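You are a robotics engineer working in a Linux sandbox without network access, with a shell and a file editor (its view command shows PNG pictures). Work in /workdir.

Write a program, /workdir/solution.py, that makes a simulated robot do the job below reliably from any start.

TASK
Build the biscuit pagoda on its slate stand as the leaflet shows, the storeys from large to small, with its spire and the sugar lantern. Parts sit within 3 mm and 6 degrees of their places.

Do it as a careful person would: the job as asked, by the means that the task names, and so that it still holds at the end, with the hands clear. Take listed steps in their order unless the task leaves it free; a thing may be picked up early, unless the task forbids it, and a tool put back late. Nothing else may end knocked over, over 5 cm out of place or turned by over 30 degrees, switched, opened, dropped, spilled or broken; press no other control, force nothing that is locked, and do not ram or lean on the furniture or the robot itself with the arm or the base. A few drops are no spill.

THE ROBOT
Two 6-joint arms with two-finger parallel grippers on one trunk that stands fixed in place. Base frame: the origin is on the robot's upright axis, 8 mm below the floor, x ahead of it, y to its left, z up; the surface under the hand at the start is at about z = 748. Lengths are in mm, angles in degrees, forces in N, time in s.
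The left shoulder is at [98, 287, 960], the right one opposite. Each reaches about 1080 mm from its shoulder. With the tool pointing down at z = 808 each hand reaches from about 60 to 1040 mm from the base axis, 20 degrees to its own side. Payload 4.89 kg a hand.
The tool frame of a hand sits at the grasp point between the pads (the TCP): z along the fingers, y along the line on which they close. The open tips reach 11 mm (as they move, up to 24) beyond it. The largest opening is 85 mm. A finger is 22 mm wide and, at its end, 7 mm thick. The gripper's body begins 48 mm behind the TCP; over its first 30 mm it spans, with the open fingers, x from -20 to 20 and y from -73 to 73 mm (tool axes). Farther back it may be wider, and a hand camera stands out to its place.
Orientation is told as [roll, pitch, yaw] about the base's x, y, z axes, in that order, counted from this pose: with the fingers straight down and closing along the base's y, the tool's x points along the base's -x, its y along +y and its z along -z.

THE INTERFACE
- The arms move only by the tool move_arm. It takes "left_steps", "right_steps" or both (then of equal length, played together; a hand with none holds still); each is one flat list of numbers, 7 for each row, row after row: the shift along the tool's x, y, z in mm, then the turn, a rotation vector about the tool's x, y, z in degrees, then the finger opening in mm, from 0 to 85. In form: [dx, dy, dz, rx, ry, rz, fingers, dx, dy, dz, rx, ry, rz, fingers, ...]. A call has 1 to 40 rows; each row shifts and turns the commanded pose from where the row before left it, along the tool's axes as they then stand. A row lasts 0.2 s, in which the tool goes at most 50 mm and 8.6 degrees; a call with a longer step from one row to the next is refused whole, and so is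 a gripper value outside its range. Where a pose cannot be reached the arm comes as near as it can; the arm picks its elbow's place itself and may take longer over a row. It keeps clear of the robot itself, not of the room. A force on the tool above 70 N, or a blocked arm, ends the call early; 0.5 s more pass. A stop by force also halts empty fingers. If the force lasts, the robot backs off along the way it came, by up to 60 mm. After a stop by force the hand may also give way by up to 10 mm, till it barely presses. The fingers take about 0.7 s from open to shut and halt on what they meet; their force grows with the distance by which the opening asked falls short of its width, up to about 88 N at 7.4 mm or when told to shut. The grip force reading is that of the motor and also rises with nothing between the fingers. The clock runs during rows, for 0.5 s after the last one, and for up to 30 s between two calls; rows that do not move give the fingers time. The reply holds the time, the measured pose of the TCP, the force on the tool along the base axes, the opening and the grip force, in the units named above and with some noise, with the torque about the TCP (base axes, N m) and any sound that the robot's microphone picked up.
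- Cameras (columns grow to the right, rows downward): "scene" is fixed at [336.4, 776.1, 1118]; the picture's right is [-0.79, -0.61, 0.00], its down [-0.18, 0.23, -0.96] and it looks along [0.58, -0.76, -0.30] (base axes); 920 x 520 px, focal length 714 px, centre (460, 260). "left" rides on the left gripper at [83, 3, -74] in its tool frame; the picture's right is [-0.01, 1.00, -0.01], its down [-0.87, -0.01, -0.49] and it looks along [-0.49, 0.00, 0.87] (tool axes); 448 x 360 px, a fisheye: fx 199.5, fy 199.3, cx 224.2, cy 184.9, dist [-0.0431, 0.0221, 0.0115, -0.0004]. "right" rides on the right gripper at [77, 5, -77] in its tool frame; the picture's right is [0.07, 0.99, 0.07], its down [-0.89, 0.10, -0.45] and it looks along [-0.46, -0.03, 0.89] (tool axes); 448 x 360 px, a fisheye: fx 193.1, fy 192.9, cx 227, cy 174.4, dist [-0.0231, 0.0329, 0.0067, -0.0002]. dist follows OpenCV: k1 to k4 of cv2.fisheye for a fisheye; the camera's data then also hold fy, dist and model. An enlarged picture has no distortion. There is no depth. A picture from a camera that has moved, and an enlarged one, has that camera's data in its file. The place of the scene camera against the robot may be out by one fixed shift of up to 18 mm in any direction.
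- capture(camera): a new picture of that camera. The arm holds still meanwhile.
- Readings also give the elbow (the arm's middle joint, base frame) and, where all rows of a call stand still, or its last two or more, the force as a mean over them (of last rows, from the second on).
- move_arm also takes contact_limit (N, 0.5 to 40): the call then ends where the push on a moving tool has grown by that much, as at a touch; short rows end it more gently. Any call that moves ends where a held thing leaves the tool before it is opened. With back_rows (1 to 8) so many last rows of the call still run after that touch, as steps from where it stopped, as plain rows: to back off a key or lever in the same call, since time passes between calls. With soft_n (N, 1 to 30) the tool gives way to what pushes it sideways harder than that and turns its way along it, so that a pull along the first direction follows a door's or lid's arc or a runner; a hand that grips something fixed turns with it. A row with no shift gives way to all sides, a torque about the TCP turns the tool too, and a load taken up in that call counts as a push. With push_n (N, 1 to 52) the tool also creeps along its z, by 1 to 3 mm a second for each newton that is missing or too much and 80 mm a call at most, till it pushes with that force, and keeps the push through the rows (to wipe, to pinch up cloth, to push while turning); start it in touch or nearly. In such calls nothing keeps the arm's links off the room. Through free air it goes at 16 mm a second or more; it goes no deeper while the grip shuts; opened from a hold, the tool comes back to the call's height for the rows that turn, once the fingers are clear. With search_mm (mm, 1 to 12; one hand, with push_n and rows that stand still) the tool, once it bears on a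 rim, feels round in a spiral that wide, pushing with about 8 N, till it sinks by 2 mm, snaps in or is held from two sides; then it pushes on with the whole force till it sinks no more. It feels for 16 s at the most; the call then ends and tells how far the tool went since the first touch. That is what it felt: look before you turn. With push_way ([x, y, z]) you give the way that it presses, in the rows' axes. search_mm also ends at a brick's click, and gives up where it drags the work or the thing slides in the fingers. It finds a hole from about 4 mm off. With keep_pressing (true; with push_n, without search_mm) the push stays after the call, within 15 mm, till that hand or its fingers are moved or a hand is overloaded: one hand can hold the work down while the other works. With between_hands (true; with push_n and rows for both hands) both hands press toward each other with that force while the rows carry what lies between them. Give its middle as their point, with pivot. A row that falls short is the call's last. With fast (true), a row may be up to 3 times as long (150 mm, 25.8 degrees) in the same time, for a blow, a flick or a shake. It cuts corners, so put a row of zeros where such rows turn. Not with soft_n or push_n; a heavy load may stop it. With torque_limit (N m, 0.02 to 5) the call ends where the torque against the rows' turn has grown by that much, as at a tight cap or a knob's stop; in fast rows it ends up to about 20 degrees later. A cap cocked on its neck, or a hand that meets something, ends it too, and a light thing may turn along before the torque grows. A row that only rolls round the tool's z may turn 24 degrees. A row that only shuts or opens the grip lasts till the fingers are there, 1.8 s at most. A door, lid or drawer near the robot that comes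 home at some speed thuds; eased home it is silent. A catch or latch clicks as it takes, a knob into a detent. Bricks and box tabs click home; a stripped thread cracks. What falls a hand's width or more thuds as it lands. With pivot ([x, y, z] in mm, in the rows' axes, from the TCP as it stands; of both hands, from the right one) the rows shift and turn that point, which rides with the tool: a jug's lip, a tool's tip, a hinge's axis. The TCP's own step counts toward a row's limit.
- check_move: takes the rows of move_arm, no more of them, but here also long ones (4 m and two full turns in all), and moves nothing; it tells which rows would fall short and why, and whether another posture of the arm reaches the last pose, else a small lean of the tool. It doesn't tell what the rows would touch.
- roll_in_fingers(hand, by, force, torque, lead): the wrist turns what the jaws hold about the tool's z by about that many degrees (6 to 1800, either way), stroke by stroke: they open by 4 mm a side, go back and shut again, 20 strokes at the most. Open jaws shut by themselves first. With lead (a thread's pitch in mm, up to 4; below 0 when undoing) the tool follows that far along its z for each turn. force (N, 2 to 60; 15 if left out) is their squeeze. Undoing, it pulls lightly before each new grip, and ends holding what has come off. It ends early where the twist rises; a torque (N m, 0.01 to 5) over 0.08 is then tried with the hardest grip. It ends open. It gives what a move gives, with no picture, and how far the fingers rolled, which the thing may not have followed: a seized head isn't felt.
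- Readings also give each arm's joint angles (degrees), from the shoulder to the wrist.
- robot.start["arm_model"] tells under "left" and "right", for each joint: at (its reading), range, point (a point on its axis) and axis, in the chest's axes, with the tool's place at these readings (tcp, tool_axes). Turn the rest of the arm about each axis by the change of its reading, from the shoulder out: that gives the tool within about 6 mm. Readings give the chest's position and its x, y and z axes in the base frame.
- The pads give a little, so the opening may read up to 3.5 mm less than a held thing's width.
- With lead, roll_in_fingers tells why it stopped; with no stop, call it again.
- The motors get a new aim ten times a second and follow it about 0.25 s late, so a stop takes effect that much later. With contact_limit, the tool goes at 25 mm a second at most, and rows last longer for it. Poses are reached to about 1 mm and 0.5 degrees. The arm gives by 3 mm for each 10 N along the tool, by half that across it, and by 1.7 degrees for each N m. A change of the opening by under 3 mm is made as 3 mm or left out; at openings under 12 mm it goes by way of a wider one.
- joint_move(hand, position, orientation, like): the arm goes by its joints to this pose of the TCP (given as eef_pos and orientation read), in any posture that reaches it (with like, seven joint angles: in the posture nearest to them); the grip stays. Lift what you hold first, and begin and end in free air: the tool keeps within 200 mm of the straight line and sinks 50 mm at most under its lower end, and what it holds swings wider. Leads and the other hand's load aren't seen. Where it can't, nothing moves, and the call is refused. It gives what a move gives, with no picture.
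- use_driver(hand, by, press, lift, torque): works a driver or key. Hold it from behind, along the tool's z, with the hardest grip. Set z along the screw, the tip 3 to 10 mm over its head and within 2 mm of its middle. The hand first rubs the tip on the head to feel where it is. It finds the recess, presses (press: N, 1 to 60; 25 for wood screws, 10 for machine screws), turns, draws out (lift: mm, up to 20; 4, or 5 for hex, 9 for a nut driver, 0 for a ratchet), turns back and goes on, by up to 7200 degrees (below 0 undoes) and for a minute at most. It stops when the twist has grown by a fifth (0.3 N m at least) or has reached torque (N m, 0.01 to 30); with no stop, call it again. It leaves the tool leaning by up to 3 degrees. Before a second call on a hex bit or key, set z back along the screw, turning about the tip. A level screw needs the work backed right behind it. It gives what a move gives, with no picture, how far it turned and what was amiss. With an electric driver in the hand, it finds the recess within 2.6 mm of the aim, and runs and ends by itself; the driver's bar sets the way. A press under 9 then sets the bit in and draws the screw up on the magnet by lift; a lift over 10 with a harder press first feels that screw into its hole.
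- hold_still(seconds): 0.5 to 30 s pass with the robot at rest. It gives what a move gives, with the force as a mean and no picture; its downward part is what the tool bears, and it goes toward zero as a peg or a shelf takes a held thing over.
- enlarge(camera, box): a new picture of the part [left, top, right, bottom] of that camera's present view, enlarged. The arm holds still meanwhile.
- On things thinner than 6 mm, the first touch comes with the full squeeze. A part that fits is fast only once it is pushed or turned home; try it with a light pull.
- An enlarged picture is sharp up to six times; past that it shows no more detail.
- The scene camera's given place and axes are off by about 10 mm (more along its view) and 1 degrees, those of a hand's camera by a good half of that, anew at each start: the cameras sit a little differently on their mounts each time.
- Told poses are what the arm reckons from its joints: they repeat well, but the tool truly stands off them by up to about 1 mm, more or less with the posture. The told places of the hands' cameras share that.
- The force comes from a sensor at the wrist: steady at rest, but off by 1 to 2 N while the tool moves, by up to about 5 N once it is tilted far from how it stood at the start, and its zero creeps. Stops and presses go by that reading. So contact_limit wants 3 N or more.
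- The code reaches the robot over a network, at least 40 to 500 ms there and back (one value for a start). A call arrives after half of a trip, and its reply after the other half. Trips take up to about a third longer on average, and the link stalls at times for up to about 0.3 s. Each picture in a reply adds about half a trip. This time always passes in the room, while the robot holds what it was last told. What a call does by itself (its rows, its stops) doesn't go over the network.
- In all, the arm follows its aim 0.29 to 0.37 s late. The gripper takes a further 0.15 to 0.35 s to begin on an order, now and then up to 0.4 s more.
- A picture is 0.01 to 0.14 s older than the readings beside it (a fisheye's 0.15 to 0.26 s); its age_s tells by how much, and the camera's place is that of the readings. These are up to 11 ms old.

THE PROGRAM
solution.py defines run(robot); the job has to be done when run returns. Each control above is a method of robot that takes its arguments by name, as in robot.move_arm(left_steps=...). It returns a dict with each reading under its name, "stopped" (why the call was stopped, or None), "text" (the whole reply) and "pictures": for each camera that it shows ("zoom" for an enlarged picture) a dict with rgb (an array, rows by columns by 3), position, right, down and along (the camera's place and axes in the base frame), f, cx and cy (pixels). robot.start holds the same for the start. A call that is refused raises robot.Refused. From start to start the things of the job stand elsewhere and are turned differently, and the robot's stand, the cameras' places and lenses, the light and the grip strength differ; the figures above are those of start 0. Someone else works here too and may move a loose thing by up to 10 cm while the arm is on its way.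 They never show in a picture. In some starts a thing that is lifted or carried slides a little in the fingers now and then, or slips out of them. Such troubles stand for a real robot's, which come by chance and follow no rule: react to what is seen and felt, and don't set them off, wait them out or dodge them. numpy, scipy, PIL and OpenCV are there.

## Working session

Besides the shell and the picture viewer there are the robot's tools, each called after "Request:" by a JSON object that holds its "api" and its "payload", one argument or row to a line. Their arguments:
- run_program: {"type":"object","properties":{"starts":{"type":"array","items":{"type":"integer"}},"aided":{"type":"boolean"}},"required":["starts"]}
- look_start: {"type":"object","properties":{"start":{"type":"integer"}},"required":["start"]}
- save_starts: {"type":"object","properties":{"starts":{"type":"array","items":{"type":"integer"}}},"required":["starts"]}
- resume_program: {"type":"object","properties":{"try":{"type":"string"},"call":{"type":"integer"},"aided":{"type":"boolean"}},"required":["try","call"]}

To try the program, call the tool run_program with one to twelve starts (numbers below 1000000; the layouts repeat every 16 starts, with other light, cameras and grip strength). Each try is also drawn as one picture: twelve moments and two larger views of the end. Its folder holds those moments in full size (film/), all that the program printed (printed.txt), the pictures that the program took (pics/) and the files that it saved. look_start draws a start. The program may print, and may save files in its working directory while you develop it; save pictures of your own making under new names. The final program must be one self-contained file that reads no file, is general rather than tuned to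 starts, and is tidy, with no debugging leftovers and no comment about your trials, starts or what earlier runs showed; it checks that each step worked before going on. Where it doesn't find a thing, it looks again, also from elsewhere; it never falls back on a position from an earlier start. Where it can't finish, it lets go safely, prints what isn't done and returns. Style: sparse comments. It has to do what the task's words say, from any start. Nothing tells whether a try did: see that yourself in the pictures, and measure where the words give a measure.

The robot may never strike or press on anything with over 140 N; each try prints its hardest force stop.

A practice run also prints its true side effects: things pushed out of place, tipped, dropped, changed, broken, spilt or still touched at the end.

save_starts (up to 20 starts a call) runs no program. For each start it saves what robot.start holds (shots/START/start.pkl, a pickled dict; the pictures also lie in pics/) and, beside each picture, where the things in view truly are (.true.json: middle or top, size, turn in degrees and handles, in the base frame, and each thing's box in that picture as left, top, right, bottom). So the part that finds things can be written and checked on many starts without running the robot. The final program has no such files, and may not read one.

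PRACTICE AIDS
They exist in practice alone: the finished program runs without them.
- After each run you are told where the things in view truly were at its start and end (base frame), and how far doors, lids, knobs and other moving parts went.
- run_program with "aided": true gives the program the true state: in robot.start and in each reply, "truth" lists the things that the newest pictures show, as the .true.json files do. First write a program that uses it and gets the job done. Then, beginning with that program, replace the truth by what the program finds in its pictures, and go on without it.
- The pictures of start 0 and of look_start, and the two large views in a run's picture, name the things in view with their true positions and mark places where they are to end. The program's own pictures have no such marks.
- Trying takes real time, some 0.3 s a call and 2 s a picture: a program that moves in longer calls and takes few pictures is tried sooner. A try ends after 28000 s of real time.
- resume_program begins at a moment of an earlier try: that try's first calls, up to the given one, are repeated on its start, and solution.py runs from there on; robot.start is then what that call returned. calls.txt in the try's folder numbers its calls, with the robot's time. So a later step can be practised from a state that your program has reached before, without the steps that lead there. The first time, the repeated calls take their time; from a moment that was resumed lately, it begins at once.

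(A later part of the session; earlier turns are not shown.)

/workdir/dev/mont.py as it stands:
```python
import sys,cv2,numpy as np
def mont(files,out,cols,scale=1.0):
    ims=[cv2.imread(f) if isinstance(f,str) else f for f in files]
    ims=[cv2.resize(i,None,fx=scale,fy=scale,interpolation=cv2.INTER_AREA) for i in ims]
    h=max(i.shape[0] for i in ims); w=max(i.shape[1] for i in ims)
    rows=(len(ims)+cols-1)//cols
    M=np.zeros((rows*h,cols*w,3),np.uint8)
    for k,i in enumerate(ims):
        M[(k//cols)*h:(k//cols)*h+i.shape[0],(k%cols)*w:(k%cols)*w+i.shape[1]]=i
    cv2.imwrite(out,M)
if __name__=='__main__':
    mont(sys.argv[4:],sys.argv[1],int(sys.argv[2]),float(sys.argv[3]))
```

```bash
cd /workdir && cat src/g_grasp.py src/h_build.py
```

```text
# ---------------------------------------------------------------- taking parts

STANDOFF = 50.0
CAMERA = pose((80, 0, -75), rot(-28 * Y))


class Grip:
    """A way to hold a part: the tool's pose in the part's frame, with the contact at (side, depth) on the pads."""

    def __init__(self, contact, R, width, cost, side=0.0, depth=11.0, play=7.0):
        self.T = pose(np.array(contact) - R @ (side, 0, tip_reach(width) - depth), R)
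        self.width, self.open, self.cost = width, width + 2 * play, cost

    def fits(self, body):
        for opening in (self.width, self.open):
            balls = hand_balls(opening, CAMERA)
            clear = body.at(inv(self.T)).distance(balls[:, :3]) - balls[:, 3]
            if (clear < np.where(balls[:, 3] > 6, 2.5, -0.6)).any():
                return False
        return True

    def clear_of(self, other):
        mine, its = (np.vstack([hand_balls(opening, CAMERA) for opening in (g.width, g.open)]) for g in (self, other))
        return float((cdist(apply(self.T, mine[:, :3]), apply(other.T, its[:, :3])) - mine[:, 3:] - its[:, 3]).min())


def tilted(degrees):
    return rot(Y * degrees) @ DOWN


def shallow_grip(frame, tilt, low, high, width, cost):
    """Grips the band between two heights in a frame, with the pads' lowest corner on its lower edge."""
    pad = lattice((-11, 0, -36), (11, 0, 0), 1).reshape(-1, 3) @ tilted(tilt).T
    rise = low - pad[:, 2].min()
    across = pad[pad[:, 2] + rise < high, 0].mean()
    return Grip(apply(frame, (-across, 0, rise)), frame[:3, :3] @ tilted(tilt), width, cost, depth=0)


def wall_grips(wall):
    for tilt, x in itertools.product(range(-80, 81, 10), (0, -18.5, 18.5, -22, 22, -26, 26, -31, 31)):
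        if abs(x) < wall.shape.half * wall.scale - 3:
            yield Grip((x, 0, 10), tilted(tilt), 7 * wall.scale, abs(tilt) / 70 + abs(x) / 60)


def fallen_wall_grips(wall):
    """Grips from any side, on the faces or on the edges, that leave room for the other hand."""
    for tilt, x, z in itertools.product(range(-180, 180, 15), (-22, 22), (-10, 10)):
        yield Grip((x, 0, z), tilted(tilt), 7 * wall.scale, abs(tilt) / 900)
    for face, tilt, (x, width) in itertools.product((-90, 90), range(-45, 46, 15), ((0, 52), (-31, 42), (31, 42))):
        frame = pose(X * x * wall.scale, rot(X * face))
        yield shallow_grip(frame, tilt, -2.2, 3.3, width * wall.scale, 0.3 + abs(tilt) / 40 + abs(x) / 100)


def roof_grips(roof):
    low, high, width = np.array([17.3, Roof.height, 2 * Roof.block]) * roof.scale
    for tilt in range(-60, 61, 6):
        yield shallow_grip(np.eye(4), tilt, low, high, width, abs(tilt) / 50)


def ornament_grips(ornament, stations):
    for (z, radius), tilt, margin, side, play in itertools.product(stations, range(-105, 106, 15), (9, 7, 5), (0, -1, 1), (5, 2.5)):
        cost = abs(tilt) / 250 + (9 - margin) / 6 + abs(side) / 5 + (5 - play) / 4
        yield Grip(Z * z * ornament.scale, tilted(tilt), 2 * radius * ornament.scale, cost, side * (11 - margin), margin, play)


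def grips(body):
    if isinstance(body.shape, Ornament):
        return ornament_grips(body, body.shape.stations[:1])
    return wall_grips(body) if isinstance(body.shape, Wall) else roof_grips(body)


def twins(body, T):
    """The poses in which the body looks the same as in T."""
    if isinstance(body.shape, Ornament) and T[2, 2] < 0.995:
        T = pose(T[:3, 3], axes(T[:3, 2], cross(Z, T[:3, 2])))
    return [T @ turn(Z * spin) for spin in range(0, 360, body.shape.period)]


def backed_off(T, distance=STANDOFF):
    return T @ pose(-Z * distance)


class Handler(Finder):
    """Plans grasps, picks parts up and puts them down."""

    def strain(self, arm, body, grip, rise, need):
        """How awkward it is to hold the body where it is and up to some height above; infinite if impossible."""
        T = body.T @ grip.T
        coming = [backed_off(T, d) for d in (0, 12, 28, STANDOFF)]
        going = [shifted(T, Z * rise * share) for share in (0, 0.4, 1)]
        spare = min(arm.kin.spare(P) for P in (T, coming[-1], going[-1]))
        if spare < 7 or abs(arm.kin.roll(T)) > arm.kin.roll_limit - 10:
            return np.inf
        floor = min(body.world(body.shape.skin)[:, 2].min(), self.board + 14)
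        room = np.r_[self.room(arm, coming, grip.open, body, floor=floor), self.room(arm, going, grip.width, body, floor=floor)]
        if room.min() < need:
            return np.inf
        return (ramp(room.min(), 4, -4) * 2.4 + ramp(room[3], 25, 0) * 0.3 + ramp(spare, 45, 5) * 0.7
                + abs(arm.kin.roll(T)) / 900 + angle(T[:3, 2], -Z) / 300 + ramp(abs(T[1, 3] - arm.kin.base[1]), 480, 800))

    def best_target(self, arm, part, grip, targets, rise, need=0.6):
        return min(((self.strain(arm, part.at(T), grip, rise, need), T) for T in targets), key=lambda o: o[0])

    def best_start(self, arm, part, grip, need=0.6):
        """The part's pose in the grasp; a wall that is hard to reach may be leant a little in its holder."""
        best = self.best_target(arm, part, grip, twins(part, part.T), 20, need)
        foot = pose(Z * part.shape.low[2] * part.scale)
        for lean in (3, 6):
            if isinstance(part.shape, Wall) and part.T[2, 2] > 0.99 and best[0] > lean / 3:
                leant = twins(part, part.T @ foot @ turn(X * lean) @ inv(foot)) + twins(part, part.T @ foot @ turn(-X * lean) @ inv(foot))
                strain, T = self.best_target(arm, part, grip, leant, 20, need)
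                best = min(best, (strain + lean / 3, T), key=lambda o: o[0])
        return best

    def choose(self, part, options, targets, rise, need=0.6):
        """The best arm, grip, pose of the part in the grasp and target for a transfer, or None."""
        best, plan = np.inf, None
        for grip in sorted(options, key=lambda g: g.cost):
            if grip.cost > best - 0.5:
                break
            for arm in self.arms if grip.fits(part) else []:
                take, start = self.best_start(arm, part, grip, need)
                if grip.cost + take < best:
                    put, target = self.best_target(arm, part, grip, targets, rise)
                    if grip.cost + take + put < best:
                        best, plan = grip.cost + take + put, (arm, grip, start, target)
        return plan

    def meeting(self, giver, first, second):
        """A pose in free air at which both arms can hold a part with these grips, or None."""
        taker, a, b = self.other(giver), first.T[:3, 2], second.T[:3, 2]
        if not 55 < angle(a, b) < 150 or first.clear_of(second) < 5:
            return None
        for (x, height), dip, swing in itertools.product(((560, 220), (600, 380)), (45, 20, 70), (0, -20, 20)):
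            R = rot(Z * swing) @ axes(rot(Y * dip) @ X, taker.kin.base - giver.kin.base) @ axes(a + b, a - b).T
            P = pose((x, 0, self.board + height), R)
            hands = (giver, P @ first.T), (taker, P @ second.T)
            if all(min(arm.kin.spare(Q, 0.85) for Q in (T, backed_off(T))) > 20 and abs(arm.kin.roll(T)) < 150
                   and self.room(arm, [T, backed_off(T)], 60).min() > 40 for arm, T in hands):
                mine, its = (arm.kin.balls(T) for arm, T in hands)
                if (cdist(mine[:, :3], its[:, :3]) - mine[:, 3:] - its[:, 3]).min() > 40:
                    return P
        return None

    def choose_handover(self, part, offers, options, targets, rise):
        """The giving arm, its grip, the part's pose in it, the other arm's grip and where they meet, or None."""
        offers, options = ([g for g in some if g.fits(part)] for some in (offers, options))
        plans = []
        for giver in self.arms:
            takes = [(g, *self.best_start(giver, part, g)) for g in offers]
            puts = [(g, self.best_target(self.other(giver), part, g, targets, rise)[0]) for g in options]
            plans += [(first.cost + take + second.cost + put, giver, first, start, second)
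                      for first, take, start in takes for second, put in puts if np.isfinite(take + put)]
        for _, giver, first, start, second in sorted(plans, key=lambda p: p[0]):
            P = self.meeting(giver, first, second)
            if P is not None:
                return giver, first, start, second, P
        return None

    def confirm(self, part, views):
        """Refits a part; it counts as lost unless the newest picture bears it out."""
        holders = [arm for arm in self.arms if arm.held is part]
        for doubt in ((2, 2, 2, 1.5, 1.5, 1.5), (5, 5, 3, 6, 6, 6)):
            trial = part.at(part.T)
            track(views, trial, doubt, self.known())
            if agreement(views[-1:], trial, self.known()) > 0.5:
                part.T = trial.T
                for arm in holders:
                    arm.hold = inv(arm.T) @ part.T
                return
        part.T = part.T if holders else None
        raise Setback('the %s is no longer where it was' % part.name)

    def check_hold(self, arm):
        if arm.width < arm.opening + 0.5:
            part, arm.held = arm.held, None
            part.T = None
            raise Setback('the %s is not in the fingers' % part.name)

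    def seize(self, arm, part, grip, offset):
        """Looks at the part from afar and from close by, then closes the fingers on it."""
        self.set_fingers(arm, 85)
        views = self.look(arm, part.middle, part.radius + 8, [part], 1, facing=part.T[:3, 1] if isinstance(part.shape, Wall) else None)
        self.confirm(part, views)
        self.set_fingers(arm, grip.open)
        self.travel(arm, backed_off(part.T @ offset @ grip.T))
        self.wait()
        self.confirm(part, views + [self.zoom(arm, part.middle, part.radius)])
        start = part.T @ offset
        goal = start @ grip.T
        blocked = self.slide(arm, backed_off(goal, 28), 4, 5) or self.slide(arm, goal, 2, 5)
        if not blocked:
            self.settle(arm, goal)
            self.set_fingers(arm, grip.width - part.shape.squeeze)
        if blocked or not arm.opening + 0.5 < arm.width < grip.width + 2.5:
            self.set_fingers(arm, grip.open)
            self.slide(arm, backed_off(goal), 6)
            raise Setback('the fingers did not get hold of the %s' % part.name)
        arm.held, arm.hold, arm.grip = part, inv(arm.T) @ start, grip

    def pick(self, part, arm, grip, start):
        self.seize(arm, part, grip, inv(part.T) @ start)
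        stuck = self.slide(arm, shifted(arm.T, 20 * Z), 3, 15)
        self.check_hold(arm)
        if stuck:
            self.let_go(arm)
            raise Setback('the %s does not come free' % part.name)

    def hand_over(self, giver, grip, meeting):
        taker = self.other(giver)
        self.park(taker)
        self.travel(giver, meeting @ inv(giver.hold))
        self.seize(taker, giver.held, grip, np.eye(4))
        self.let_go(giver)
        self.check_hold(taker)
        self.park(giver)

    def let_go(self, arm):
        arm.held = None
        self.set_fingers(arm, arm.grip.open)
        self.slide(arm, backed_off(arm.T), 5, limit=6)

    def put_down(self, arm, target):
        goal = target @ inv(arm.hold)
        self.travel(arm, shifted(goal, 25 * Z))
        if not self.slide(arm, shifted(goal, 4 * Z), 3, limit=4):
            self.slide(arm, shifted(goal, -0.5 * Z), 0.8, limit=4)
        self.check_hold(arm)
        self.let_go(arm)


# ---------------------------------------------------------------- building

HOVER = 14.0


class Builder(Handler):
    """Sets the parts in their seats, one arm carrying and the other watching."""

    def __init__(self, robot):
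        super().__init__(robot)
        self.lantern, self.spire = self.parts[-2:]
        self.vacant = []

    # -- where things belong

    def supports(self, part):
        if part is self.lantern:
            return [self.stand]
        index = self.parts.index(part) if part is not self.spire else 9
        return self.bodies[index - index % 3:index + 1]

    def nominal(self, part):
        """The part's place in the stand's frame."""
        if part is self.stand:
            return np.eye(4)
        if part is self.lantern:
            return pose((Stand.lantern_hole - Z * Ornament.peg) * part.scale)
        storey, step = divmod(self.parts.index(part), 3)
        height = -Ornament.peg if part is self.spire else Wall.shoulder * (1, 1, 2)[step]
        return pose(Z * (storey * (2 * Wall.shoulder + Roof.height) + height) * part.scale, rot(Z * (0, 90, 0)[step]))

    def seat(self, part):
        """The part's place as the parts that bear it actually sit."""
        bearers = self.supports(part)[-2:]
        wanted = self.nominal(part)
        offers = [inv(self.stand.T) @ b.T @ inv(self.nominal(b)) @ wanted for b in bearers]
        yaw = np.mean([angle_about(Z, wanted[:3, 0], T[:3, 0]) for T in offers])
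        return self.stand.T @ pose(np.mean([T[:3, 3] for T in offers], axis=0), rot(Z * yaw) @ wanted[:3, :3])

    def joints(self, part):
        """Heights over its seat at which the part enters a slot, socket or hole."""
        if isinstance(part.shape, Ornament):
            return [Ornament.peg * part.scale]
        whole = Wall.shoulder + Wall.tab
        crossing = isinstance(part.shape, Wall) and part.shape.slot < 0
        return [h * part.scale for h in ([2 * whole, whole] if crossing else []) + [Wall.tab]]

    @staticmethod
    def nearest_twin(part, T, near):
        if isinstance(part.shape, Ornament):
            return pose(T[:3, 3], axes(T[:3, 2], near[:3, 1]))
        return min(twins(part, T), key=lambda twin: gap(twin, near)[1])

    def sits(self, part, place, within):
        part.T = self.nearest_twin(part, part.T, place)
        return bool(np.all(np.less(gap(part.T, place), within)))

    # -- keeping an eye on the tower

    def watch_stand(self, arm):
        """Follows the stand, and what is on it, if it has been moved."""
        self.park(arm)
        self.wait()
        stand = self.stand.at(self.stand.T)
        view = self.zoom(arm, stand.middle, 125)
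        if track([view], stand, (2, 2, 0.5, 0.1, 0.1, 1), self.known()) > 0.6 and gap(stand.T, self.stand.T)[0] < 3:
            return
        for dx, dy in ((0, 0), (-60, 80), (-60, -80)):
            view = self.overview(arm, *(self.stand.middle[:2] + (dx, dy)), bearing(arm.kin.base - stand.middle), 55)
            places = lattice(self.stand.middle - (120, 120, 0), self.stand.middle + (120, 120, 0), 5)[:, :, 0].reshape(-1, 3)
            trials = sweep([view], stand, spun([self.stand.T[:3, :3]], 3), places, [])[:6]
            stand = max(trials, key=lambda t: track([view], t, (4, 4, 2, 0.5, 0.5, 2), self.carried(t)))
            views = self.look(arm, stand.middle, 130, [], elevation=35, distance=340)
            if track(views, stand, (3, 3, 3, 1, 1, 2), self.carried(stand)) > 0.6:
                for part, moved in zip(self.placed, self.carried(stand)):
                    part.T = moved.T
                self.stand.T = stand.T
                self.review(arm)
                raise Setback('the stand has moved')
        raise Setback('the stand is not to be seen')

    def carried(self, stand):
        return [part.at(stand.T @ inv(self.stand.T) @ part.T) for part in self.placed]

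    def review(self, arm):
        """Checks all that is built; what is amiss, and all above it, counts as loose again."""
        if not self.placed:
            return
        top = max(part.middle[2] for part in self.placed) + 35 - self.stand.T[2, 3]
        views = self.look(arm, self.stand.world((25, -10, top / 2 - 10)), max(top / 2 + 30, 115), self.placed, 3, 22, 330)
        refine(views, {self.stand: (0.2, 0.1), **{p: (1.0, 1.5) for p in self.placed}}, self.known(), (2.5, 1.5, 1.0), 0.6)
        for part in list(self.placed):
            seen = agreement(views, part, self.known()) > 0.45
            borne = all(b is self.stand or b in self.placed for b in self.supports(part))
            if not (seen and borne and self.sits(part, self.stand.T @ self.nominal(part), (3, 6))):
                self.placed.remove(part)
                part.T = part.T if seen else None

    # -- setting a part in

    def measure(self, arm, part, views, doubt):
        """Fits the part together with its supports; tells whether all of them are borne out."""
        supports = self.supports(part)
        track(views, part, doubt, self.known(), arm.T[:3, :3])
        refine(views, {part: (1.5, 2.0), **{b: (0.25, 0.4) for b in supports if b is not self.stand}, self.stand: (0.05, 0.03)},
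               self.known(), (2.4, 1.5, 1.0, 0.7), 0.6)
        return min(agreement(views, b, self.known()) for b in [part] + supports[-2:]) > 0.5

    def sights(self, arm, part, watch):
        """Pictures of the part at its seat: the watching arm's from new viewpoints or from where it is, then its own."""
        seat = self.seat(part)
        centre = (part.middle + seat[:3, 3]) / 2 - 8 * Z
        radius = 0.75 * part.radius + norm(part.middle - seat[:3, 3]) / 2 + 12
        self.wait()
        if watch:
            views = self.look(self.other(arm), centre, radius, [part] + self.supports(part)[-2:], watch, 24, 230)
        else:
            views = [self.zoom(self.other(arm), centre, radius)]
        return views + [self.zoom(arm, centre, radius)]

    def align(self, arm, part):
        """Brings the part right over its seat; returns the tool's pose for the seated part."""
        for attempt in range(5):
            views = self.sights(arm, part, 0 if attempt % 2 else 2)
            self.check_hold(arm)
            expected = inv(self.seat(part)) @ part.T
            if not any(self.measure(arm, part, views, doubt) for doubt in ((1.5, 0.7, 1.5, 1, 3, 1), (5, 1, 5, 3, 14, 3))):
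                raise Setback('the %s or its seat does not look as it should' % part.name)
            arm.hold = inv(arm.T) @ part.T
            surprise = gap(inv(self.seat(part)) @ part.T, expected)
            goal = self.nearest_twin(part, self.seat(part), part.T) @ inv(arm.hold)
            if self.room(arm, [goal, shifted(goal, Z * (self.joints(part)[0] + HOVER))], floor=self.board).min() < -self.leeway(part):
                raise Setback('the %s has slid too far in the fingers' % part.name)
            large = surprise[0] > 3 or surprise[1] > 4
            above = shifted(goal, Z * (self.joints(part)[0] + (HOVER if large else 4)))
            self.slide(arm, above, 3, limit=4)
            self.settle(arm, above, part.T[:3, 3])
            if attempt and surprise[0] < 0.5 and surprise[1] < 1.2:
                return goal
        raise Setback('the %s does not keep still over its seat' % part.name)

    @staticmethod
    def leeway(part):
        """How far above its seat the part may be let go."""
        return 5.0 if isinstance(part.shape, Ornament) else 1.0

    def lower(self, arm, goal, step, rest):
        """Goes down gently; tells whether the way was free."""
        stopped = self.slide(arm, goal, step, limit=4)
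        self.wait(0.5)
        self.check_hold(arm)
        return not stopped and arm.force[2] - rest < 2.0

    def insert(self, arm, part, goal, feel):
        self.wait(0.5)
        rest = arm.force[2]
        yaw = bearing(self.stand.T[:3, 0])
        nudges = [0 * Z] + [r * heading(yaw + a + b) for r, b in ((0.6, 0), (0.9, 45), (1.3, 0)) for a in (0, 180, 90, 270) if feel]
        for joint in self.joints(part):
            for nudge in nudges:
                above = shifted(goal, nudge + Z * (joint + 1.5))
                if not self.lower(arm, above, 1.5, rest):
                    return False
                self.settle(arm, above, part.T[:3, 3], (0.15, 0.3))
                if self.lower(arm, shifted(above, -4 * Z), 0.6, rest):
                    goal = shifted(goal, nudge)
                    break
                self.slide(arm, above, 2)
            else:
                return False
        short = max(-0.3, 0.3 - self.room(arm, [goal], floor=self.board)[0])
        self.lower(arm, shifted(goal, Z * short), 0.6, rest)
        return arm.T[2, 3] - goal[2, 3] < self.leeway(part) + 1.5

    def place(self, arm):
        part, grip = arm.held, arm.grip
        self.watch_stand(self.other(arm))
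        rise = self.joints(part)[0] + HOVER
        grip.T = inv(arm.hold)
        strain, target = self.best_target(arm, part, grip, twins(part, self.seat(part)), rise, -self.leeway(part))
        if np.isinf(strain) or any(b not in self.placed + [self.stand] for b in self.supports(part)):
            self.lay_down(arm)
            return
        self.travel(arm, shifted(target @ grip.T, Z * rise))
        for attempt in range(3):
            goal = self.align(arm, part)
            if self.insert(arm, part, goal, feel=attempt > 0):
                break
            self.slide(arm, shifted(arm.T, Z * (goal[2, 3] + rise - arm.T[2, 3])), 3, limit=8)
        else:
            raise Setback('the %s does not go in' % part.name)
        self.let_go(arm)
        seen = self.measure(arm, part, self.sights(arm, part, 1), (0.7, 0.7, 0.7, 1, 1, 1))
        if not (seen and self.sits(part, self.seat(part), (1.8, 5.5 if isinstance(part.shape, Ornament) else 2.5))):
            raise Setback('the %s does not sit right' % part.name)
        self.placed.append(part)

    # -- fetching a part

    def resting_places(self, part):
        """Poses in which the part can lie where a roof has been, or else on the slate."""
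        spots = self.vacant + [self.stand.world((102, 20, -8))]
        others = [b for b in self.known(part) if b is not self.stand]
        spots = sorted(spots, key=lambda p: min([b.distance(p) for b in others] + [99]) < part.radius + 5)[:max(1, len(spots) - 1)]
        places = []
        for spot, R in itertools.product(spots, spun([rot(X * part.shape.lying), rot(X * -part.shape.lying)], 30)):
            points = part.shape.skin @ R.T * part.scale
            places.append(pose(spot - (*points[:, :2].mean(0), points[:, 2].min()), R))
        return places

    def lay_down(self, arm):
        part = arm.held
        arm.grip.T = inv(arm.hold)
        for drop in (0, 5, 10, 20, 40):
            strain, target = self.best_target(arm, part, arm.grip, [shifted(T, Z * drop) for T in self.resting_places(part)], 25, 0.3)
            if np.isfinite(strain):
                return self.put_down(arm, target)
        raise Setback('there is no place to put the %s down' % part.name)

    def set_aside(self, part):
        for need in (0.6, -1.5, -3.5):
            plan = self.choose(part, ornament_grips(part, part.shape.stations), self.resting_places(part), 25, need)
            if plan:
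                self.pick(part, *plan[:3])
                return self.put_down(plan[0], plan[3])
        raise Setback('the %s cannot be reached' % part.name)

    def fetch(self, part):
        """Picks the part up, or does one thing that helps toward that."""
        ornaments = [p for p in (self.lantern, self.spire) if p in self.loose() and p.T is not None]
        lifted = np.vstack([part.world(part.shape.skin) + Z * h for h in (6, 12, 18, 24)])
        for other in ornaments:
            if part not in ornaments and other.distance(lifted).min() < 1:
                return self.set_aside(other)
        for choice in ornaments if part in ornaments else [part]:
            plan = self.choose(choice, grips(choice), twins(choice, self.seat(choice)), self.joints(choice)[0] + HOVER)
            if plan:
                self.pick(choice, *plan[:3])
                if isinstance(choice.shape, Roof) and abs(plan[2][2, 3] - self.board) < 3:
                    self.vacant.append(plan[2][:3, 3])
                return
        if isinstance(part.shape, Wall):
            plan = self.choose_handover(part, fallen_wall_grips(part), wall_grips(part), twins(part, self.seat(part)),
                                        self.joints(part)[0] + HOVER)
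            if plan:
                self.pick(part, *plan[:3])
                return self.hand_over(plan[0], *plan[3:])
        near = [p for p in ornaments if norm(p.middle - part.middle) < 150]
        if not near:
            raise Setback('there is no way to grip the %s' % part.name)
        self.set_aside(min(near, key=lambda p: norm(p.middle - part.middle)))

    # -- the whole job

    def advance(self):
        for arm in self.arms:
            if arm.held:
                self.check_hold(arm)
                return self.place(arm)
        part = self.loose()[0]
        if part.T is not None:
            return self.fetch(part)
        self.search(self.loose())
        if part.T is None:
            raise Setback('the %s is not to be found' % part.name)

    def build(self):
        self.calibrate()
        setbacks = 0
        for _ in range(90):
            count = len(self.placed)
            try:
                if count < len(self.parts):
                    self.advance()
                else:
                    self.review(self.nearest_arms(self.stand.middle)[0])
                    if len(self.placed) == count:
                        return
            except (Setback, self.robot.Refused) as trouble:
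                print('Setback: %s.' % trouble)
                self.wait(1.0)
                setbacks += 1
            setbacks *= len(self.placed) <= count
            if setbacks > 7:
                return

    def withdraw(self):
        for arm in self.arms:
            with contextlib.suppress(Setback, self.robot.Refused):
                if arm.held:
                    self.lay_down(arm)
                self.park(arm)


def run(robot):
    builder = Builder(robot)
    try:
        builder.build()
    except (Setback, robot.Refused) as trouble:
        print('Stopped: %s.' % trouble)
    builder.withdraw()
    missing = [part.name for part in builder.parts if part not in builder.placed]
    print('Not in place: %s.' % '; '.join(missing) if missing else 'The pagoda is built, with its spire and lantern.')
```

```bash
cd /workdir && cat dev/mock.py dev/wrap.py dev/run_survey.py dev/lib.py dev/sub.py
```

```text
exec(open('/workdir/dev/lib.py').read())
import json
class Mock:
    class Refused(Exception): pass
    def __init__(s,start):
        s.start=start; s.state={k:v for k,v in start.items() if k.startswith(('left_','right_'))}; s.calls=0; s.rows=0; s.pics=0
    def T(s,h): return pose(s.state[h+'_eef_pos'],Rotation.from_euler('xyz',s.state[h+'_orientation'],degrees=True).as_matrix()@DOWN)
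    def move_arm(s,left_steps=None,right_steps=None,**k):
        s.calls+=1
        for h,st in (('left',left_steps),('right',right_steps)):
            if st is None: continue
            T=s.T(h)
            for r in np.reshape(st,(-1,7)):
                assert norm(r[:3])<=50 and norm(r[3:6])<=8.6,r
                T=T@pose(r[:3],rot(r[3:6])); s.rows+=1
            s.state[h+'_eef_pos']=T[:3,3]; s.state[h+'_orientation']=Rotation.from_matrix(T[:3,:3]@DOWN).as_euler('xyz',degrees=True); s.state[h+'_width']=r[6]+1
        return dict(s.state,stopped=None)
    def hold_still(s,seconds): s.calls+=1; return dict(s.state,stopped=None)
    def capture(s,camera): s.pics+=1; return dict(pictures={camera:s.start['pictures'][camera]})
    def enlarge(s,camera,box): s.pics+=1; return dict(pictures={'zoom':s.start['pictures'][camera]})
track=lambda *a,**k:0.9; agreement=lambda *a,**k:0.9; refine=lambda *a,**k:None
Cell.view_of=lambda self,arm,p: View(p,arm.T@arm.camera,None)
def setup(n):
    start=pickle.load(open('/workdir/shots/%d/start.pkl'%n,'rb')); seen={}
    for f in glob.glob('/workdir/shots/%d/pics/*.true.json'%n):
        for t in json.load(open(f))['things']: seen[t['name'],t['tilt']>170]=t
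    s=seen['slate pagoda stand',False]['size'][0]/210
    m=Mock(start); b=Builder(m)
    for t in true_bodies(seen.values(),s):
        w=t.name.split()
        p=b.stand if 'slate' in w else b.spire if 'spire' in w else b.lantern if 'lantern' in w else next(p for p in b.parts if p.name.startswith(w[0]) and ('roof' in p.name if 'roof' in w else p.name.endswith('down' if 'dn' in w else 'up')))
        p.T,p.scale=t.T,s
        if isinstance(p.shape,Ornament) and p.T[2,2]<0.9:
            flip=(p.T[0,2]>0) if p.T[2,2]<0.3 else p.T[1,2]<0
            if flip: p.T=pose(p.middle,rot(Z*180))@shifted(p.T,-p.middle)
    b.board=b.stand.world((0,0,-24))[2]; b.calibrate=lambda:None
    b.back=max([b.back]+[x.middle[0]+60 for x in b.known() if not isinstance(x.shape,Ornament)])
    return m,b
if __name__=='__main__':
  for n in map(int,sys.argv[1:]):
    m,b=setup(n); out=[]
    if any(p.T is None for p in b.parts): print(n,'no truth for',[p.name for p in b.parts if p.T is None]); continue
    ch=b.choose
    def choose(part,*a,**k):
        t=time.time(); p=ch(part,*a,**k); nm=''.join(w[0] for w in part.name.split() if w!='slot')
        out.append('%s:%s'%(nm,'NONE' if not p else '%s%d/%d%s'%(p[0].side[0].upper(),angle((p[2]@p[1].T)[:3,2],-Z),angle((p[3]@p[1].T)[:3,2],-Z),'*%d'%round(angle(p[2][:3,2],part.T[:3,2])) if angle(p[2][:3,2],part.T[:3,2])>1 else ''))+('(%ds)'%(time.time()-t) if time.time()-t>5 else ''))
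        return p
    b.choose=choose
    ho=b.hand_over
    b.hand_over=lambda *a:(out.append('HANDOVER'),ho(*a))
    t=time.time(); b.build(); b.withdraw()
    print(n,len(b.placed),' '.join(out),'calls',m.calls,'rows',m.rows,'pics',m.pics,'%.0fs'%(time.time()-t),flush=True)
# ---- dev wrapper
import pickle as _pk, time as _time, traceback as _tb
np.set_printoptions(precision=2,suppress=True,linewidth=200)
class Spy:
    def __init__(s,r,n=0): s.r=r; s.n=n; s.start=r.start; s.Refused=r.Refused; s.clock=0; s.idx=0; s.truth=r.start.get('truth')
    def __getattr__(s,name):
        if name.startswith('__'): raise AttributeError(name)
        f=getattr(s.r,name)
        def g(**kw):
            s.n+=1
            try: rep=f(**kw)
            except s.r.Refused as e:
                log('REFUSED',name,e); raise
            s.clock=rep.get('clock',s.clock)
            if rep.get('truth'): s.truth=rep['truth']
            for p in rep.get('pictures',{}).values(): p['call']=s.n; p['truth']=rep.get('truth'); p['idx']=s.idx; s.idx+=1
            if name=='move_arm':
                h='left' if 'left_steps' in kw else 'right'
                extra=[l for l in rep['text'].split('\n') if not l.startswith(('clock','left_','right_','chest'))]
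                log(' mv',h[0],len(kw[h+'_steps'])//7,kw.get('contact_limit',''),rep[h+'_eef_pos'],rep[h+'_orientation'],'F',rep[h+'_ft_force'],'w',round(kw[h+'_steps'][-1],1),rep[h+'_width'],rep[h+'_finger_force'],rep['stopped'] or '',extra or '')
            return rep
        return g
SPY=[None]; REC=[]; VIEWS={}; DEPTH=[0]; LOG=[]
def log(*a): LOG.append('[%d %.0f] '%(SPY[0].n,SPY[0].clock)+' '.join(str(x) for x in a))
def brief(T): return 'None' if T is None else '%s %s'%(T[:3,3].round(2),Rotation.from_matrix(T[:3,:3]).as_euler('xyz',degrees=True).round(2))
def _bs(bs): return [(b.name,b.T.copy(),b.scale) for b in bs]
_vi=View.__init__
def _vinit(s,*a,**k):
    _vi(s,*a,**k); VIEWS[s.lens.get('call')]=(s.lens,s.T,s.balls.astype(np.float32),None)
View.__init__=_vinit
def _wrap_track(f):
    def g(views,body,doubt,others=(),*a,**k):
        before=_bs([body]); DEPTH[0]+=1
        try: q=f(views,body,doubt,others,*a,**k)
        finally: DEPTH[0]-=1
        if not DEPTH[0]:
            REC.append(dict(kind='track',views=[v.lens['call'] for v in views],before=before,after=_bs([body]),others=_bs(others),doubt=doubt))
            log('R%d track'%(len(REC)-1),body.name,REC[-1]['views'],'q %.2f'%q,brief(body.T),'moved %.2f %.2f'%gap(before[0][1],body.T))
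        return q
    return g
def _wrap_refine(f):
    def g(views,loose,others=(),*a,**k):
        before=_bs(loose); f(views,loose,others,*a,**k)
        if not DEPTH[0] and len(views)>1:
            REC.append(dict(kind='refine',views=[v.lens['call'] for v in views],before=before,after=_bs(loose),others=_bs(others),loose=list(loose.values()),shifts=[v.shift for v in views],kw=k))
            log('R%d refine'%(len(REC)-1),REC[-1]['views'],'; '.join('%s %.2f %.2f'%(b.name,*gap(x[1],b.T)) for b,x in zip(loose,before)),'shifts',*[v.shift for v in views])
    return g
track=_wrap_track(track); refine=_wrap_refine(refine)
def _trace(cls,name,quiet=False):
    f=getattr(cls,name)
    def show(x):
        if isinstance(x,Body): return x.name
        if isinstance(x,Arm): return x.side
        if isinstance(x,np.ndarray) and x.shape==(4,4): return brief(x)
        if isinstance(x,View): return 'v%s'%x.lens.get('call')
        if isinstance(x,(list,tuple)): return '('+', '.join(show(y) for y in x[:8])+')'
        if isinstance(x,float): return '%.2f'%x
        return str(x)[:80].replace('\n','')
    def g(s,*a,**k):
        log('>',name,*[show(x) for x in a]); t=_time.process_time(); DEPTH[0]+=quiet
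        try: r=f(s,*a,**k)
        except Setback as e:
            log('!! SETBACK in',name,e); raise
        finally: DEPTH[0]-=quiet
        log('<',name,show(r),'cpu %.1f'%(_time.process_time()-t)); return r
    setattr(cls,name,g)
_sm=solve_mount
def solve_mount(*a):
    r=_sm(*a); log('mount',brief(r[0]),'stand',brief(r[1]),'s %.4f err %.2f'%r[2:]); return r
def dump():
    _pk.dump(dict(rec=REC,views=VIEWS),open('rec.pkl','wb')); open('log.txt','w').write('\n'.join(LOG)+'\n')
for n in ('find_stand','calibration_shots','survey','examine','hunt'): _trace(Finder,n)
_rk=ranked
def ranked(views,trials,others):
    DEPTH[0]+=1; r=_rk(views,trials,others); DEPTH[0]-=1
    log('  ranked',[v.lens['call'] for v in views],'; '.join('%s %.2f'%(b.name,q) for q,b in r),brief(r[0][1].T)); return r
def run(robot):
    SPY[0]=Spy(robot)
    try:
        f=Finder(SPY[0]); f.calibrate()
        f.search(f.parts)
        _pk.dump(dict(bodies=_bs(f.known()),board=f.board,back=f.back,bumps=[(b.T,b.shape.table<0) for b in f.bumps],mounts=[a.mount for a in f.arms],start=robot.start),open('state.pkl','wb'))
        print('missing',[p.name for p in f.parts if p.T is None],'cpu',_time.process_time())
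    finally: dump()
import sys,pickle,glob,time
sys.path.insert(0,'/workdir/dev')
from mont import mont
for f in sorted(glob.glob('/workdir/src/*.py')): exec(compile(open(f).read(),f,'exec'))
np.set_printoptions(precision=2,suppress=True,linewidth=170)
def draw(view,bodies,others=(),up=1,balls=False,label=''):
    im=cv2.resize(view.rgb[:,:,::-1],None,fx=up,fy=up,interpolation=cv2.INTER_CUBIC)
    for b in bodies:
        t=Trace(view,b,list(bodies)+list(others))
        if not len(t): continue
        for u,h in zip((t.uv+.5)*up-.5,t.match(1.0).hits()):
            cv2.circle(im,(int(u[0]*16),int(u[1]*16)),14,(255,60,0) if h else (255,0,255),-1,cv2.LINE_AA,4)
    if balls:
        for b in view.balls:
            if norm(b[:3]-view.eye)>b[3]+20 and (b[:3]-view.eye)@view.T[:3,2]>20:
                u=view.project(b[:3])*up
                if np.abs(u).max()<3000: cv2.circle(im,(int(u[0]),int(u[1])),int(b[3]*view.pixels_per_mm(b[:3])*up),(0,255,0),1)
    if label: cv2.putText(im,label,(4,16),0,0.55,(0,0,255),2)
    return im
def brief(T): return '%s %s'%(T[:3,3].round(2),Rotation.from_matrix(T[:3,:3]).as_euler('xyz',degrees=True).round(2))
class Run:
    def __init__(s,d):
        s.d=d if d.startswith('/') else '/workdir/runs/'+d
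        D=pickle.load(open(s.d+'/rec.pkl','rb')); s.rec=D['rec']; s.views=D['views']
        s.files=sorted((f for f in glob.glob(s.d+'/pics/*.png') if not f.split('/')[-1].startswith('000_')),key=lambda f:int(f.split('/')[-1].split('_')[0]))
    def view(s,n):
        lens,T,balls,white=s.views[n]
        f=s.files[lens['idx']] if 'idx' in lens else s.files[sorted(s.views).index(n)]
        return View(dict(lens,rgb=cv2.imread(f)[:,:,::-1].copy()),T,balls.astype(float))
SH={}
def shape_of(name,tilt=0):
    k=(name,tilt>90 if 'wall' in name else 0)
    if k not in SH:
        i=['large','middle','small'].index(name.split()[0]) if name.split()[0] in('large','middle','small') else 0
        SH[k]=Wall((44,38,32)[i],5-i,-1 if tilt>90 else 1) if 'wall' in name else Roof((66,58,50)[i],i==2) if 'roof' in name else spire_shape() if 'spire' in name else lantern_shape() if 'lantern' in name else Stand() if 'slate' in name else None
    return SH[k]
def true_bodies(truth,s):
    out=[]
    for t in truth:
        sh=shape_of(t['name'],t['tilt'])
        if sh is None: continue
        R=rot(Z*t['yaw'])
        if 'wall' not in t['name']: R=R@rot(X*t['tilt'])
        out.append(Body(t['name']+(' dn' if t['tilt']>170 else ''),sh,pose(np.array(t['centre'])-R@sh.middle*s,R),s))
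    return out
def all_truth(r):
    seen={}
    for n in sorted(r.views):
        for t in r.views[n][0]['truth'] or []: seen[t['name'],t['tilt']>170]=t
    return list(seen.values())
def mkbody(name,T,s):
    return Body(name,shape_of(name.replace(',',''),180 if 'down' in name else 0),T,s)
def state(r):
    S=pickle.load(open(r.d+'/state.pkl','rb')); S['B']=[mkbody(*b) for b in S['bodies']]; return S
def sub(f,*pairs):
    f=f if f.startswith('/') else '/workdir/src/'+f
    s=open(f).read()
    for a,b in pairs:
        assert s.count(a)==1,(f,s.count(a),a); s=s.replace(a,b)
    open(f,'w').write(s)
def cut(f,a,b,new):
    f=f if f.startswith('/') else '/workdir/src/'+f
    s=open(f).read(); i=s.index(a); j=s.index(b,i+1) if b else len(s)
    open(f,'w').write(s[:i]+new+s[j:])
```

```bash
cd /workdir && cat src/c_vision.py
```

```text
# ---------------------------------------------------------------- pictures and model fitting

def camera_pose(picture):
    u, _, v = np.linalg.svd(np.column_stack([picture['right'], picture['down'], picture['along']]))
    return pose(picture['position'], u @ v)


def lens_project(lens, q):
    if lens.get('model') == 'fisheye':
        r = np.maximum(np.hypot(q[..., 0], q[..., 1]), 1e-6)
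        t = np.minimum(np.arctan2(r, q[..., 2]), 1.7)
        k, t2 = lens['dist'], t * t
        gain = t * (1 + t2 * (k[0] + t2 * (k[1] + t2 * (k[2] + t2 * k[3])))) / r
    else:
        gain = 1 / np.maximum(q[..., 2], 1e-3)
    return np.stack([lens['cx'] - 0.5 + lens['f'] * gain * q[..., 0],
                     lens['cy'] - 0.5 + lens.get('fy', lens['f']) * gain * q[..., 1]], -1)


def behind_balls(balls, points, eye):
    centre, radius = balls[:, :3] - eye, balls[:, 3] + 1.2
    far = np.linalg.norm(centre, axis=1)
    keep = far > radius + 4
    ray = points - eye
    length = np.linalg.norm(ray, axis=1)[:, None]
    along = (ray / length) @ centre[keep].T
    t = np.clip(along, 0, length)
    return (far[keep] ** 2 - 2 * t * along + t * t < radius[keep] ** 2).any(1)


def in_sight(points, eye, balls, bodies):
    seen = ~behind_balls(balls, points, eye)
    for body in bodies:
        if seen.any():
            seen[seen] = ~body.hides(points[seen], eye)
    return seen


def sample(image, uv):
    flat = uv.reshape(-1, 2).astype(np.float32)
    padded = np.zeros((max(1, -(-len(flat) // 1024)) * 1024, 2), np.float32)
    padded[:len(flat)] = np.clip(flat, -9999, 9999)
    out = cv2.remap(image, padded.reshape(-1, 1024, 2), None, cv2.INTER_LINEAR, borderMode=cv2.BORDER_REPLICATE)
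    return out.reshape(len(padded), -1)[:len(flat)].reshape(uv.shape[:-1] + image.shape[2:])


def ramp(x, a, b):
    return np.clip((x - a) / (b - a), 0, 1)


class View:
    """A picture with its camera's pose and the robot's bulk at that moment."""
    BINS = 8

    def __init__(self, picture, T, balls):
        self.lens = {k: v for k, v in picture.items() if k != 'rgb'}
        self.rgb = np.asarray(picture['rgb'], np.uint8)
        self.T, self.balls = T, balls
        self.shift = np.zeros(3)
        self.cache = {}

    @property
    def eye(self):
        return self.T[:3, 3] + self.shift

    def project(self, points):
        return lens_project(self.lens, (points - self.eye) @ self.T[:3, :3])

    def inside(self, uv, margin=3):
        h, w = self.rgb.shape[:2]
        ok = (uv[..., 0] > margin) & (uv[..., 0] < w - 1 - margin) & (uv[..., 1] > margin) & (uv[..., 1] < h - 1 - margin)
        if self.lens.get('model') == 'fisheye':
            ok &= np.hypot(uv[..., 0] - self.lens['cx'], uv[..., 1] - self.lens['cy']) < 1.08 * self.lens['f']
        return ok

    def sees(self, points, bodies):
        seen = self.inside(self.project(points))
        if seen.any():
            seen[seen] = in_sight(points[seen], self.eye, self.balls, bodies)
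        return seen

    def pixels_per_mm(self, point):
        side = axes(point - self.eye, self.T[:3, 1])[:, :2].T
        return float(np.linalg.norm(self.project(point + side) - self.project(point), axis=1).mean())

    def blot(self, mask, points):
        if ((points - self.eye) @ self.T[:3, 2]).min() > 10:
            outline = cv2.convexHull(np.clip(self.project(points), -9999, 9999).astype(np.float32))
            cv2.fillConvexPoly(mask, np.rint(outline).astype(np.int32), 0.0)

    def uncovered(self, bodies):
        """Mask of the pixels that show neither the robot nor one of these bodies."""
        mask = self.layer('open').copy()
        for body in bodies:
            self.blot(mask, body.world(body.shape.skin + 3 * body.shape.normals))
        return mask

    def layer(self, name):
        if name not in self.cache:
            self.cache[name] = getattr(self, 'make_' + name)()
        return self.cache[name]

    def make_open(self):
        mask = np.ones(self.rgb.shape[:2], np.float32)
        star = unit(lattice((-1, -1, -1), (1, 1, 1), 1).reshape(-1, 3))
        for ball in self.balls:
            self.blot(mask, ball[:3] + ball[3] * star)
        return mask

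    def make_smooth(self):
        return cv2.GaussianBlur(self.rgb.astype(np.float32), (0, 0), 0.8)

    def make_slope(self):
        return [cv2.Sobel(self.layer('smooth'), -1, dx, 1 - dx, scale=0.125) for dx in (1, 0)]

    def make_floor(self):
        gx, gy = self.layer('slope')
        return max(1.0, 2.2 * float(np.percentile(np.sqrt((gx * gx + gy * gy).sum(2))[self.rgb.max(2) > 8], 30)))

    def make_chroma(self):
        """Redness, yellowness and brightness, each relative to the picture's pale surfaces."""
        r, g, b = cv2.split(np.log(self.layer('smooth') + 10))
        layers = r - g, g - b, r
        pale = (np.abs(r - b) < 0.33) & (np.abs(r - g) < 0.2) & (np.abs(g - b) < 0.22) & (self.rgb.max(2) < 253)
        if pale.mean() < 0.02:
            return r - g, g - b, r - 5
        pale &= g >= np.percentile(g[pale], 60)
        return [x - np.median(x[pale]) for x in layers]

    def make_amber(self):
        red, yellow, bright = self.layer('chroma')
        return ramp(red, 0.02, 0.08) * ramp(yellow, 0.08, 0.2) * ramp(bright, -1.0, -0.7)

    def make_gold(self):
        red, yellow, _ = self.layer('chroma')
        return self.layer('amber') * ramp(yellow - 1.6 * red, -0.02, 0.12)

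    def make_pale(self):
        red, yellow, bright = self.layer('chroma')
        return ramp(red + yellow, 0.22, 0.14) * ramp(bright, -0.9, -0.7)

    def make_green(self):
        red, yellow, _ = self.layer('chroma')
        return ramp(-red, -0.015, 0.03) * ramp(yellow - red, 0.08, 0.2)

    def make_chamfer(self):
        """Distance to the nearest edge of each direction."""
        gx, gy = self.layer('slope')
        best = (gx * gx + gy * gy).argmax(2)[..., None]
        gx, gy = (np.take_along_axis(g, best, 2)[..., 0] for g in (gx, gy))
        floor = 40 * self.layer('floor')
        edge = cv2.Canny((gx * 40).astype(np.int16), (gy * 40).astype(np.int16), floor, 2 * floor, L2gradient=True) > 0
        way = np.arctan2(gy, gx) / np.pi * self.BINS
        return np.stack([cv2.distanceTransform((~(edge & (np.abs(wrap(way - k, self.BINS)) < 1))).astype(np.uint8),
                                               cv2.DIST_L2, 3) for k in range(self.BINS)])


class Trace:
    """The edges of one body that one view should show, and the picture's edges near them."""

    def __init__(self, view, body, others):
        self.view, self.body = view, body
        local, along, kind = body.shape.features(body.local(view.eye))
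        seen = view.sees(body.world(local), [body] + [b for b in others if b.name != body.name])
        self.local, self.kind = local[seen], kind[seen]
        self.points = body.world(self.local)
        self.uv = view.project(self.points)
        self.tangent = unit(view.project(self.points + 0.1 * along[seen] @ body.T[:3, :3].T) - self.uv)
        self.normal = self.tangent[:, ::-1] * (1, -1)
        self.zoom = view.pixels_per_mm(body.middle)

    def __len__(self):
        return len(self.uv)

    def match(self, reach):
        view = self.view
        span = min(max(2.0, reach * self.zoom), 30.0)
        line = int(np.clip(round(2.6 * self.zoom), 3, 24))
        count = int(2 * span) + line + 1
        s = np.arange(-count, count + 1) / 2
        uv = (self.uv[:, None, None] + s[None, :, None, None] * self.normal[:, None, None]
              + np.array([-1.3, 0, 1.3])[None, None, :, None] * self.tangent[:, None, None])
        gx, gy = (sample(g, uv).mean(2) for g in view.layer('slope'))
        across, along = (np.linalg.norm(gx * d[:, None, :1] + gy * d[:, None, 1:], axis=2)
                         for d in (self.normal, self.tangent))
        strength = across / view.layer('floor')
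        usable = across > 2 * along
        icing = self.kind == ICING
        if icing.any():
            red = ndimage.gaussian_filter1d(sample(view.layer('chroma')[0], uv[icing]).mean(2), line / 4, axis=1)
            strength[icing] = (red - (np.roll(red, line, 1) + np.roll(red, -line, 1)) / 2) / 0.05
            usable[icing] = red - np.maximum(np.roll(red, line, 1), np.roll(red, -line, 1)) > 0.02
        a, b, c = strength[:, :-2], strength[:, 1:-1], strength[:, 2:]
        peak = (b >= a) & (b > c) & (b > 1) & usable[:, 1:-1] & (np.abs(s[1:-1]) <= span)
        place = s[1:-1] + 0.25 * (a - c) / np.minimum(a - 2 * b + c, -1e-6)
        order = np.argsort(-b * peak, axis=1)[:, :3]
        self.strength = np.take_along_axis(b * peak, order, 1)
        self.offsets = np.where(self.strength > 0, np.take_along_axis(place, order, 1), 999.0) / self.zoom
        self.slope = np.stack([((view.project(self.points + 0.1 * e) - self.uv) * self.normal).sum(1)
                               for e in (X, Y, Z)], 1) * 10 / self.zoom
        return self

    def hits(self):
        return np.abs(self.offsets).min(1) < max(0.4, 0.8 / self.zoom)

    def closeness(self, turns, shifts, blur):
        """How near the edges come to the picture's, for many turns about the body's middle and shifts of it."""
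        pick = np.random.default_rng(0).permutation(len(self))[:130]
        way = np.rint(np.arctan2(self.normal[pick, 1], self.normal[pick, 0]) / np.pi * View.BINS).astype(int) % View.BINS
        field, middle = self.view.layer('chamfer'), self.body.middle
        uv = self.view.project((self.points[pick] - middle) @ np.swapaxes(turns, -1, -2) + (middle + shifts)[:, None])
        u, v = (np.clip(uv[..., i] + 0.5, 0, field.shape[2 - i] - 1).astype(int) for i in (0, 1))
        miss = np.maximum((field[way, v, u] - 0.5) / self.zoom - 0.55 * (self.kind[pick] == ICING), 0)
        return (1 / (1 + (miss / blur) ** 2)).sum(1) / (len(pick) + 15)


def traces(views, body, others):
    return [t for t in (Trace(view, body, others) for view in views) if len(t)]


def coloured_pixels(view, body, others, count):
    shape = body.shape
    pick = np.random.default_rng(0).permutation(np.flatnonzero(shape.coloured(shape.skin)))[:count]
    points, normals = body.world(shape.skin[pick]), shape.normals[pick] @ body.T[:3, :3].T
    points = points[(unit(view.eye - points) * normals).sum(1) > 0.35]
    return view.project(points[view.sees(points, [body] + [b for b in others if b.name != body.name])])


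def nudged(body, step):
    idle = body.T[:3, 2] * isinstance(body.shape, Ornament)
    return pose(body.middle + step[:3], rot(step[3:] - idle * (idle @ step[3:]))) @ shifted(body.T, -body.middle)


def refine(views, loose, others=(), reaches=(2.0, 1.2, 0.7), jitter=0.3):
    """Fits bodies to the pictures' edges. loose gives each body's doubt as (mm, degrees)."""
    bodies = list(loose)
    prior = [b.at(b.T) for b in bodies]
    scene = bodies + [b for b in others if b.name not in {x.name for x in bodies}]
    size = 6 * len(bodies) + 3 * len(views)
    stiff = 1 / np.concatenate([np.repeat(loose[b], 3) for b in bodies] + [np.full(3 * len(views), jitter)]) ** 2
    for view in views:
        view.shift = np.zeros(3)
    for reach in reaches:
        slopes, offsets, strengths, noise = [], [], [], []
        for (k, view), (i, body) in itertools.product(enumerate(views), enumerate(bodies)):
            trace = Trace(view, body, scene)
            if len(trace):
                g = trace.match(reach).slope
                J = np.zeros((len(g), size))
                J[:, 6 * i:6 * i + 6] = np.c_[g, np.radians(np.cross(trace.points - body.middle, g))]
                J[:, 6 * len(bodies) + 3 * k:][:, :3] = -g
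                slopes.append(J)
                offsets.append(trace.offsets)
                strengths.append(trace.strength)
                noise.append(np.full(len(g), np.hypot(0.12, 0.3 / trace.zoom)))
        if not slopes:
            return
        J, offsets, strengths, noise = (np.concatenate(x) for x in (slopes, offsets, strengths, noise))
        moved = np.concatenate([np.r_[b.middle - p.middle, rotvec(b.T @ inv(p.T))] for b, p in zip(bodies, prior)]
                               + [v.shift for v in views])
        trust = np.sqrt(strengths / np.maximum(strengths[:, :1], 3))
        step, rows = np.zeros(size), np.arange(len(J))
        for width in np.geomspace(reach / 2, reach / 8, 7):
            miss = offsets - (J @ step)[:, None]
            weight = trust / (1 + (miss / np.maximum(width, 1.5 * noise)[:, None]) ** 2) ** 2
            pick = weight.argmax(1)
            w = weight[rows, pick] / (2.5 * noise) ** 2
            step = np.linalg.solve(J.T @ (J * w[:, None]) + np.diag(stiff), J.T @ (w * offsets[rows, pick]) - stiff * moved)
        for i, body in enumerate(bodies):
            body.T = nudged(body, step[6 * i:6 * i + 6])
        for view, d in zip(views, step[6 * len(bodies):].reshape(-1, 3)):
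            view.shift = view.shift + d


def agreement(views, body, others=()):
    """Share of the body's edges that the pictures bear out, lowered where its colour is missing."""
    hits = np.concatenate([[]] + [t.match(1.0).hits() for t in traces(views, body, others)])
    if len(hits) < 12:
        return 0.0
    if not body.shape.colour:
        return float(hits.mean())
    tint = [sample(view.layer(body.shape.colour), coloured_pixels(view, body, others, 250)) for view in views]
    return float(hits.mean() * ramp(np.concatenate([[0.7]] + tint).mean(), 0.05, 0.6))


def snap(views, body, doubt, others=(), frame=np.eye(3), tries=700):
    """Random search for the nearby pose whose edges fit best. doubt: six spreads along and about the frame's axes."""
    rng = np.random.default_rng(0)
    seen = traces(views, body, others)
    if not seen:
        return
    doubt = np.array(doubt, float)
    steps = np.vstack([np.zeros(6), rng.normal(size=(2 * tries, 6)) * doubt])
    spread = max(doubt[:3].max(), np.radians(doubt[3:].max()) * body.radius * 0.6, 1.0)
    for blur in np.geomspace(0.6 * spread, 0.4, 6):
        turns = Rotation.from_rotvec(steps[:, 3:] @ frame.T, degrees=True).as_matrix()
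        best = steps[np.argsort(-sum(t.closeness(turns, steps[:, :3] @ frame.T, blur) for t in seen))[:20]]
        steps = np.vstack([best, best[rng.integers(20, size=tries)] + rng.normal(size=(tries, 6)) * doubt * 0.6 * blur / spread])
    body.T = nudged(body, np.r_[frame @ best[0, :3], frame @ best[0, 3:]])


def sweep(views, body, turns, places, others):
    """The body in each of these orientations at the place that suits it best; the best fit comes first."""
    shape, centre = body.shape, places.mean(0)
    anchor = shape.skin[shape.coloured(shape.skin)].mean(0) if shape.colour else shape.middle
    moves = [view.project(places) - view.project(centre) for view in views]
    found = []
    for R in turns:
        trial = body.at(pose(centre - R @ anchor * body.scale, R))
        tint, keep = np.ones(len(places)), np.arange(len(places))
        if shape.colour:
            tint = np.hstack([sample(view.layer(shape.colour), coloured_pixels(view, trial, others, 70) + move[:, None])
                              for view, move in zip(views, moves)])
            tint = tint.sum(1) / (tint.shape[1] + 1)
            keep = np.argsort(-tint)[:400]
        score = tint[keep] * sum(t.closeness(np.eye(3), places[keep] - centre, 1.5) for t in traces(views, trial, others))
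        found.append((score.max(), body.at(shifted(trial.T, places[keep[score.argmax()]] - centre))))
    return [trial for _, trial in sorted(found, key=lambda f: -f[0])]


def track(views, body, doubt, others=(), frame=np.eye(3)):
    """Fits one body from its present pose and from a wider search, and keeps the better fit."""
    results = []
    for search in (False, True):
        trial = body.at(body.T)
        if search:
            snap(views, trial, doubt, others, frame)
        refine(views, {trial: (max(doubt[:3]), max(doubt[3:]))}, others)
        results.append((agreement(views, trial, others) - 0.01 * search, trial.T))
        for view in views:
            view.shift = np.zeros(3)
    quality, body.T = max(results, key=lambda r: r[0])
    return quality
```

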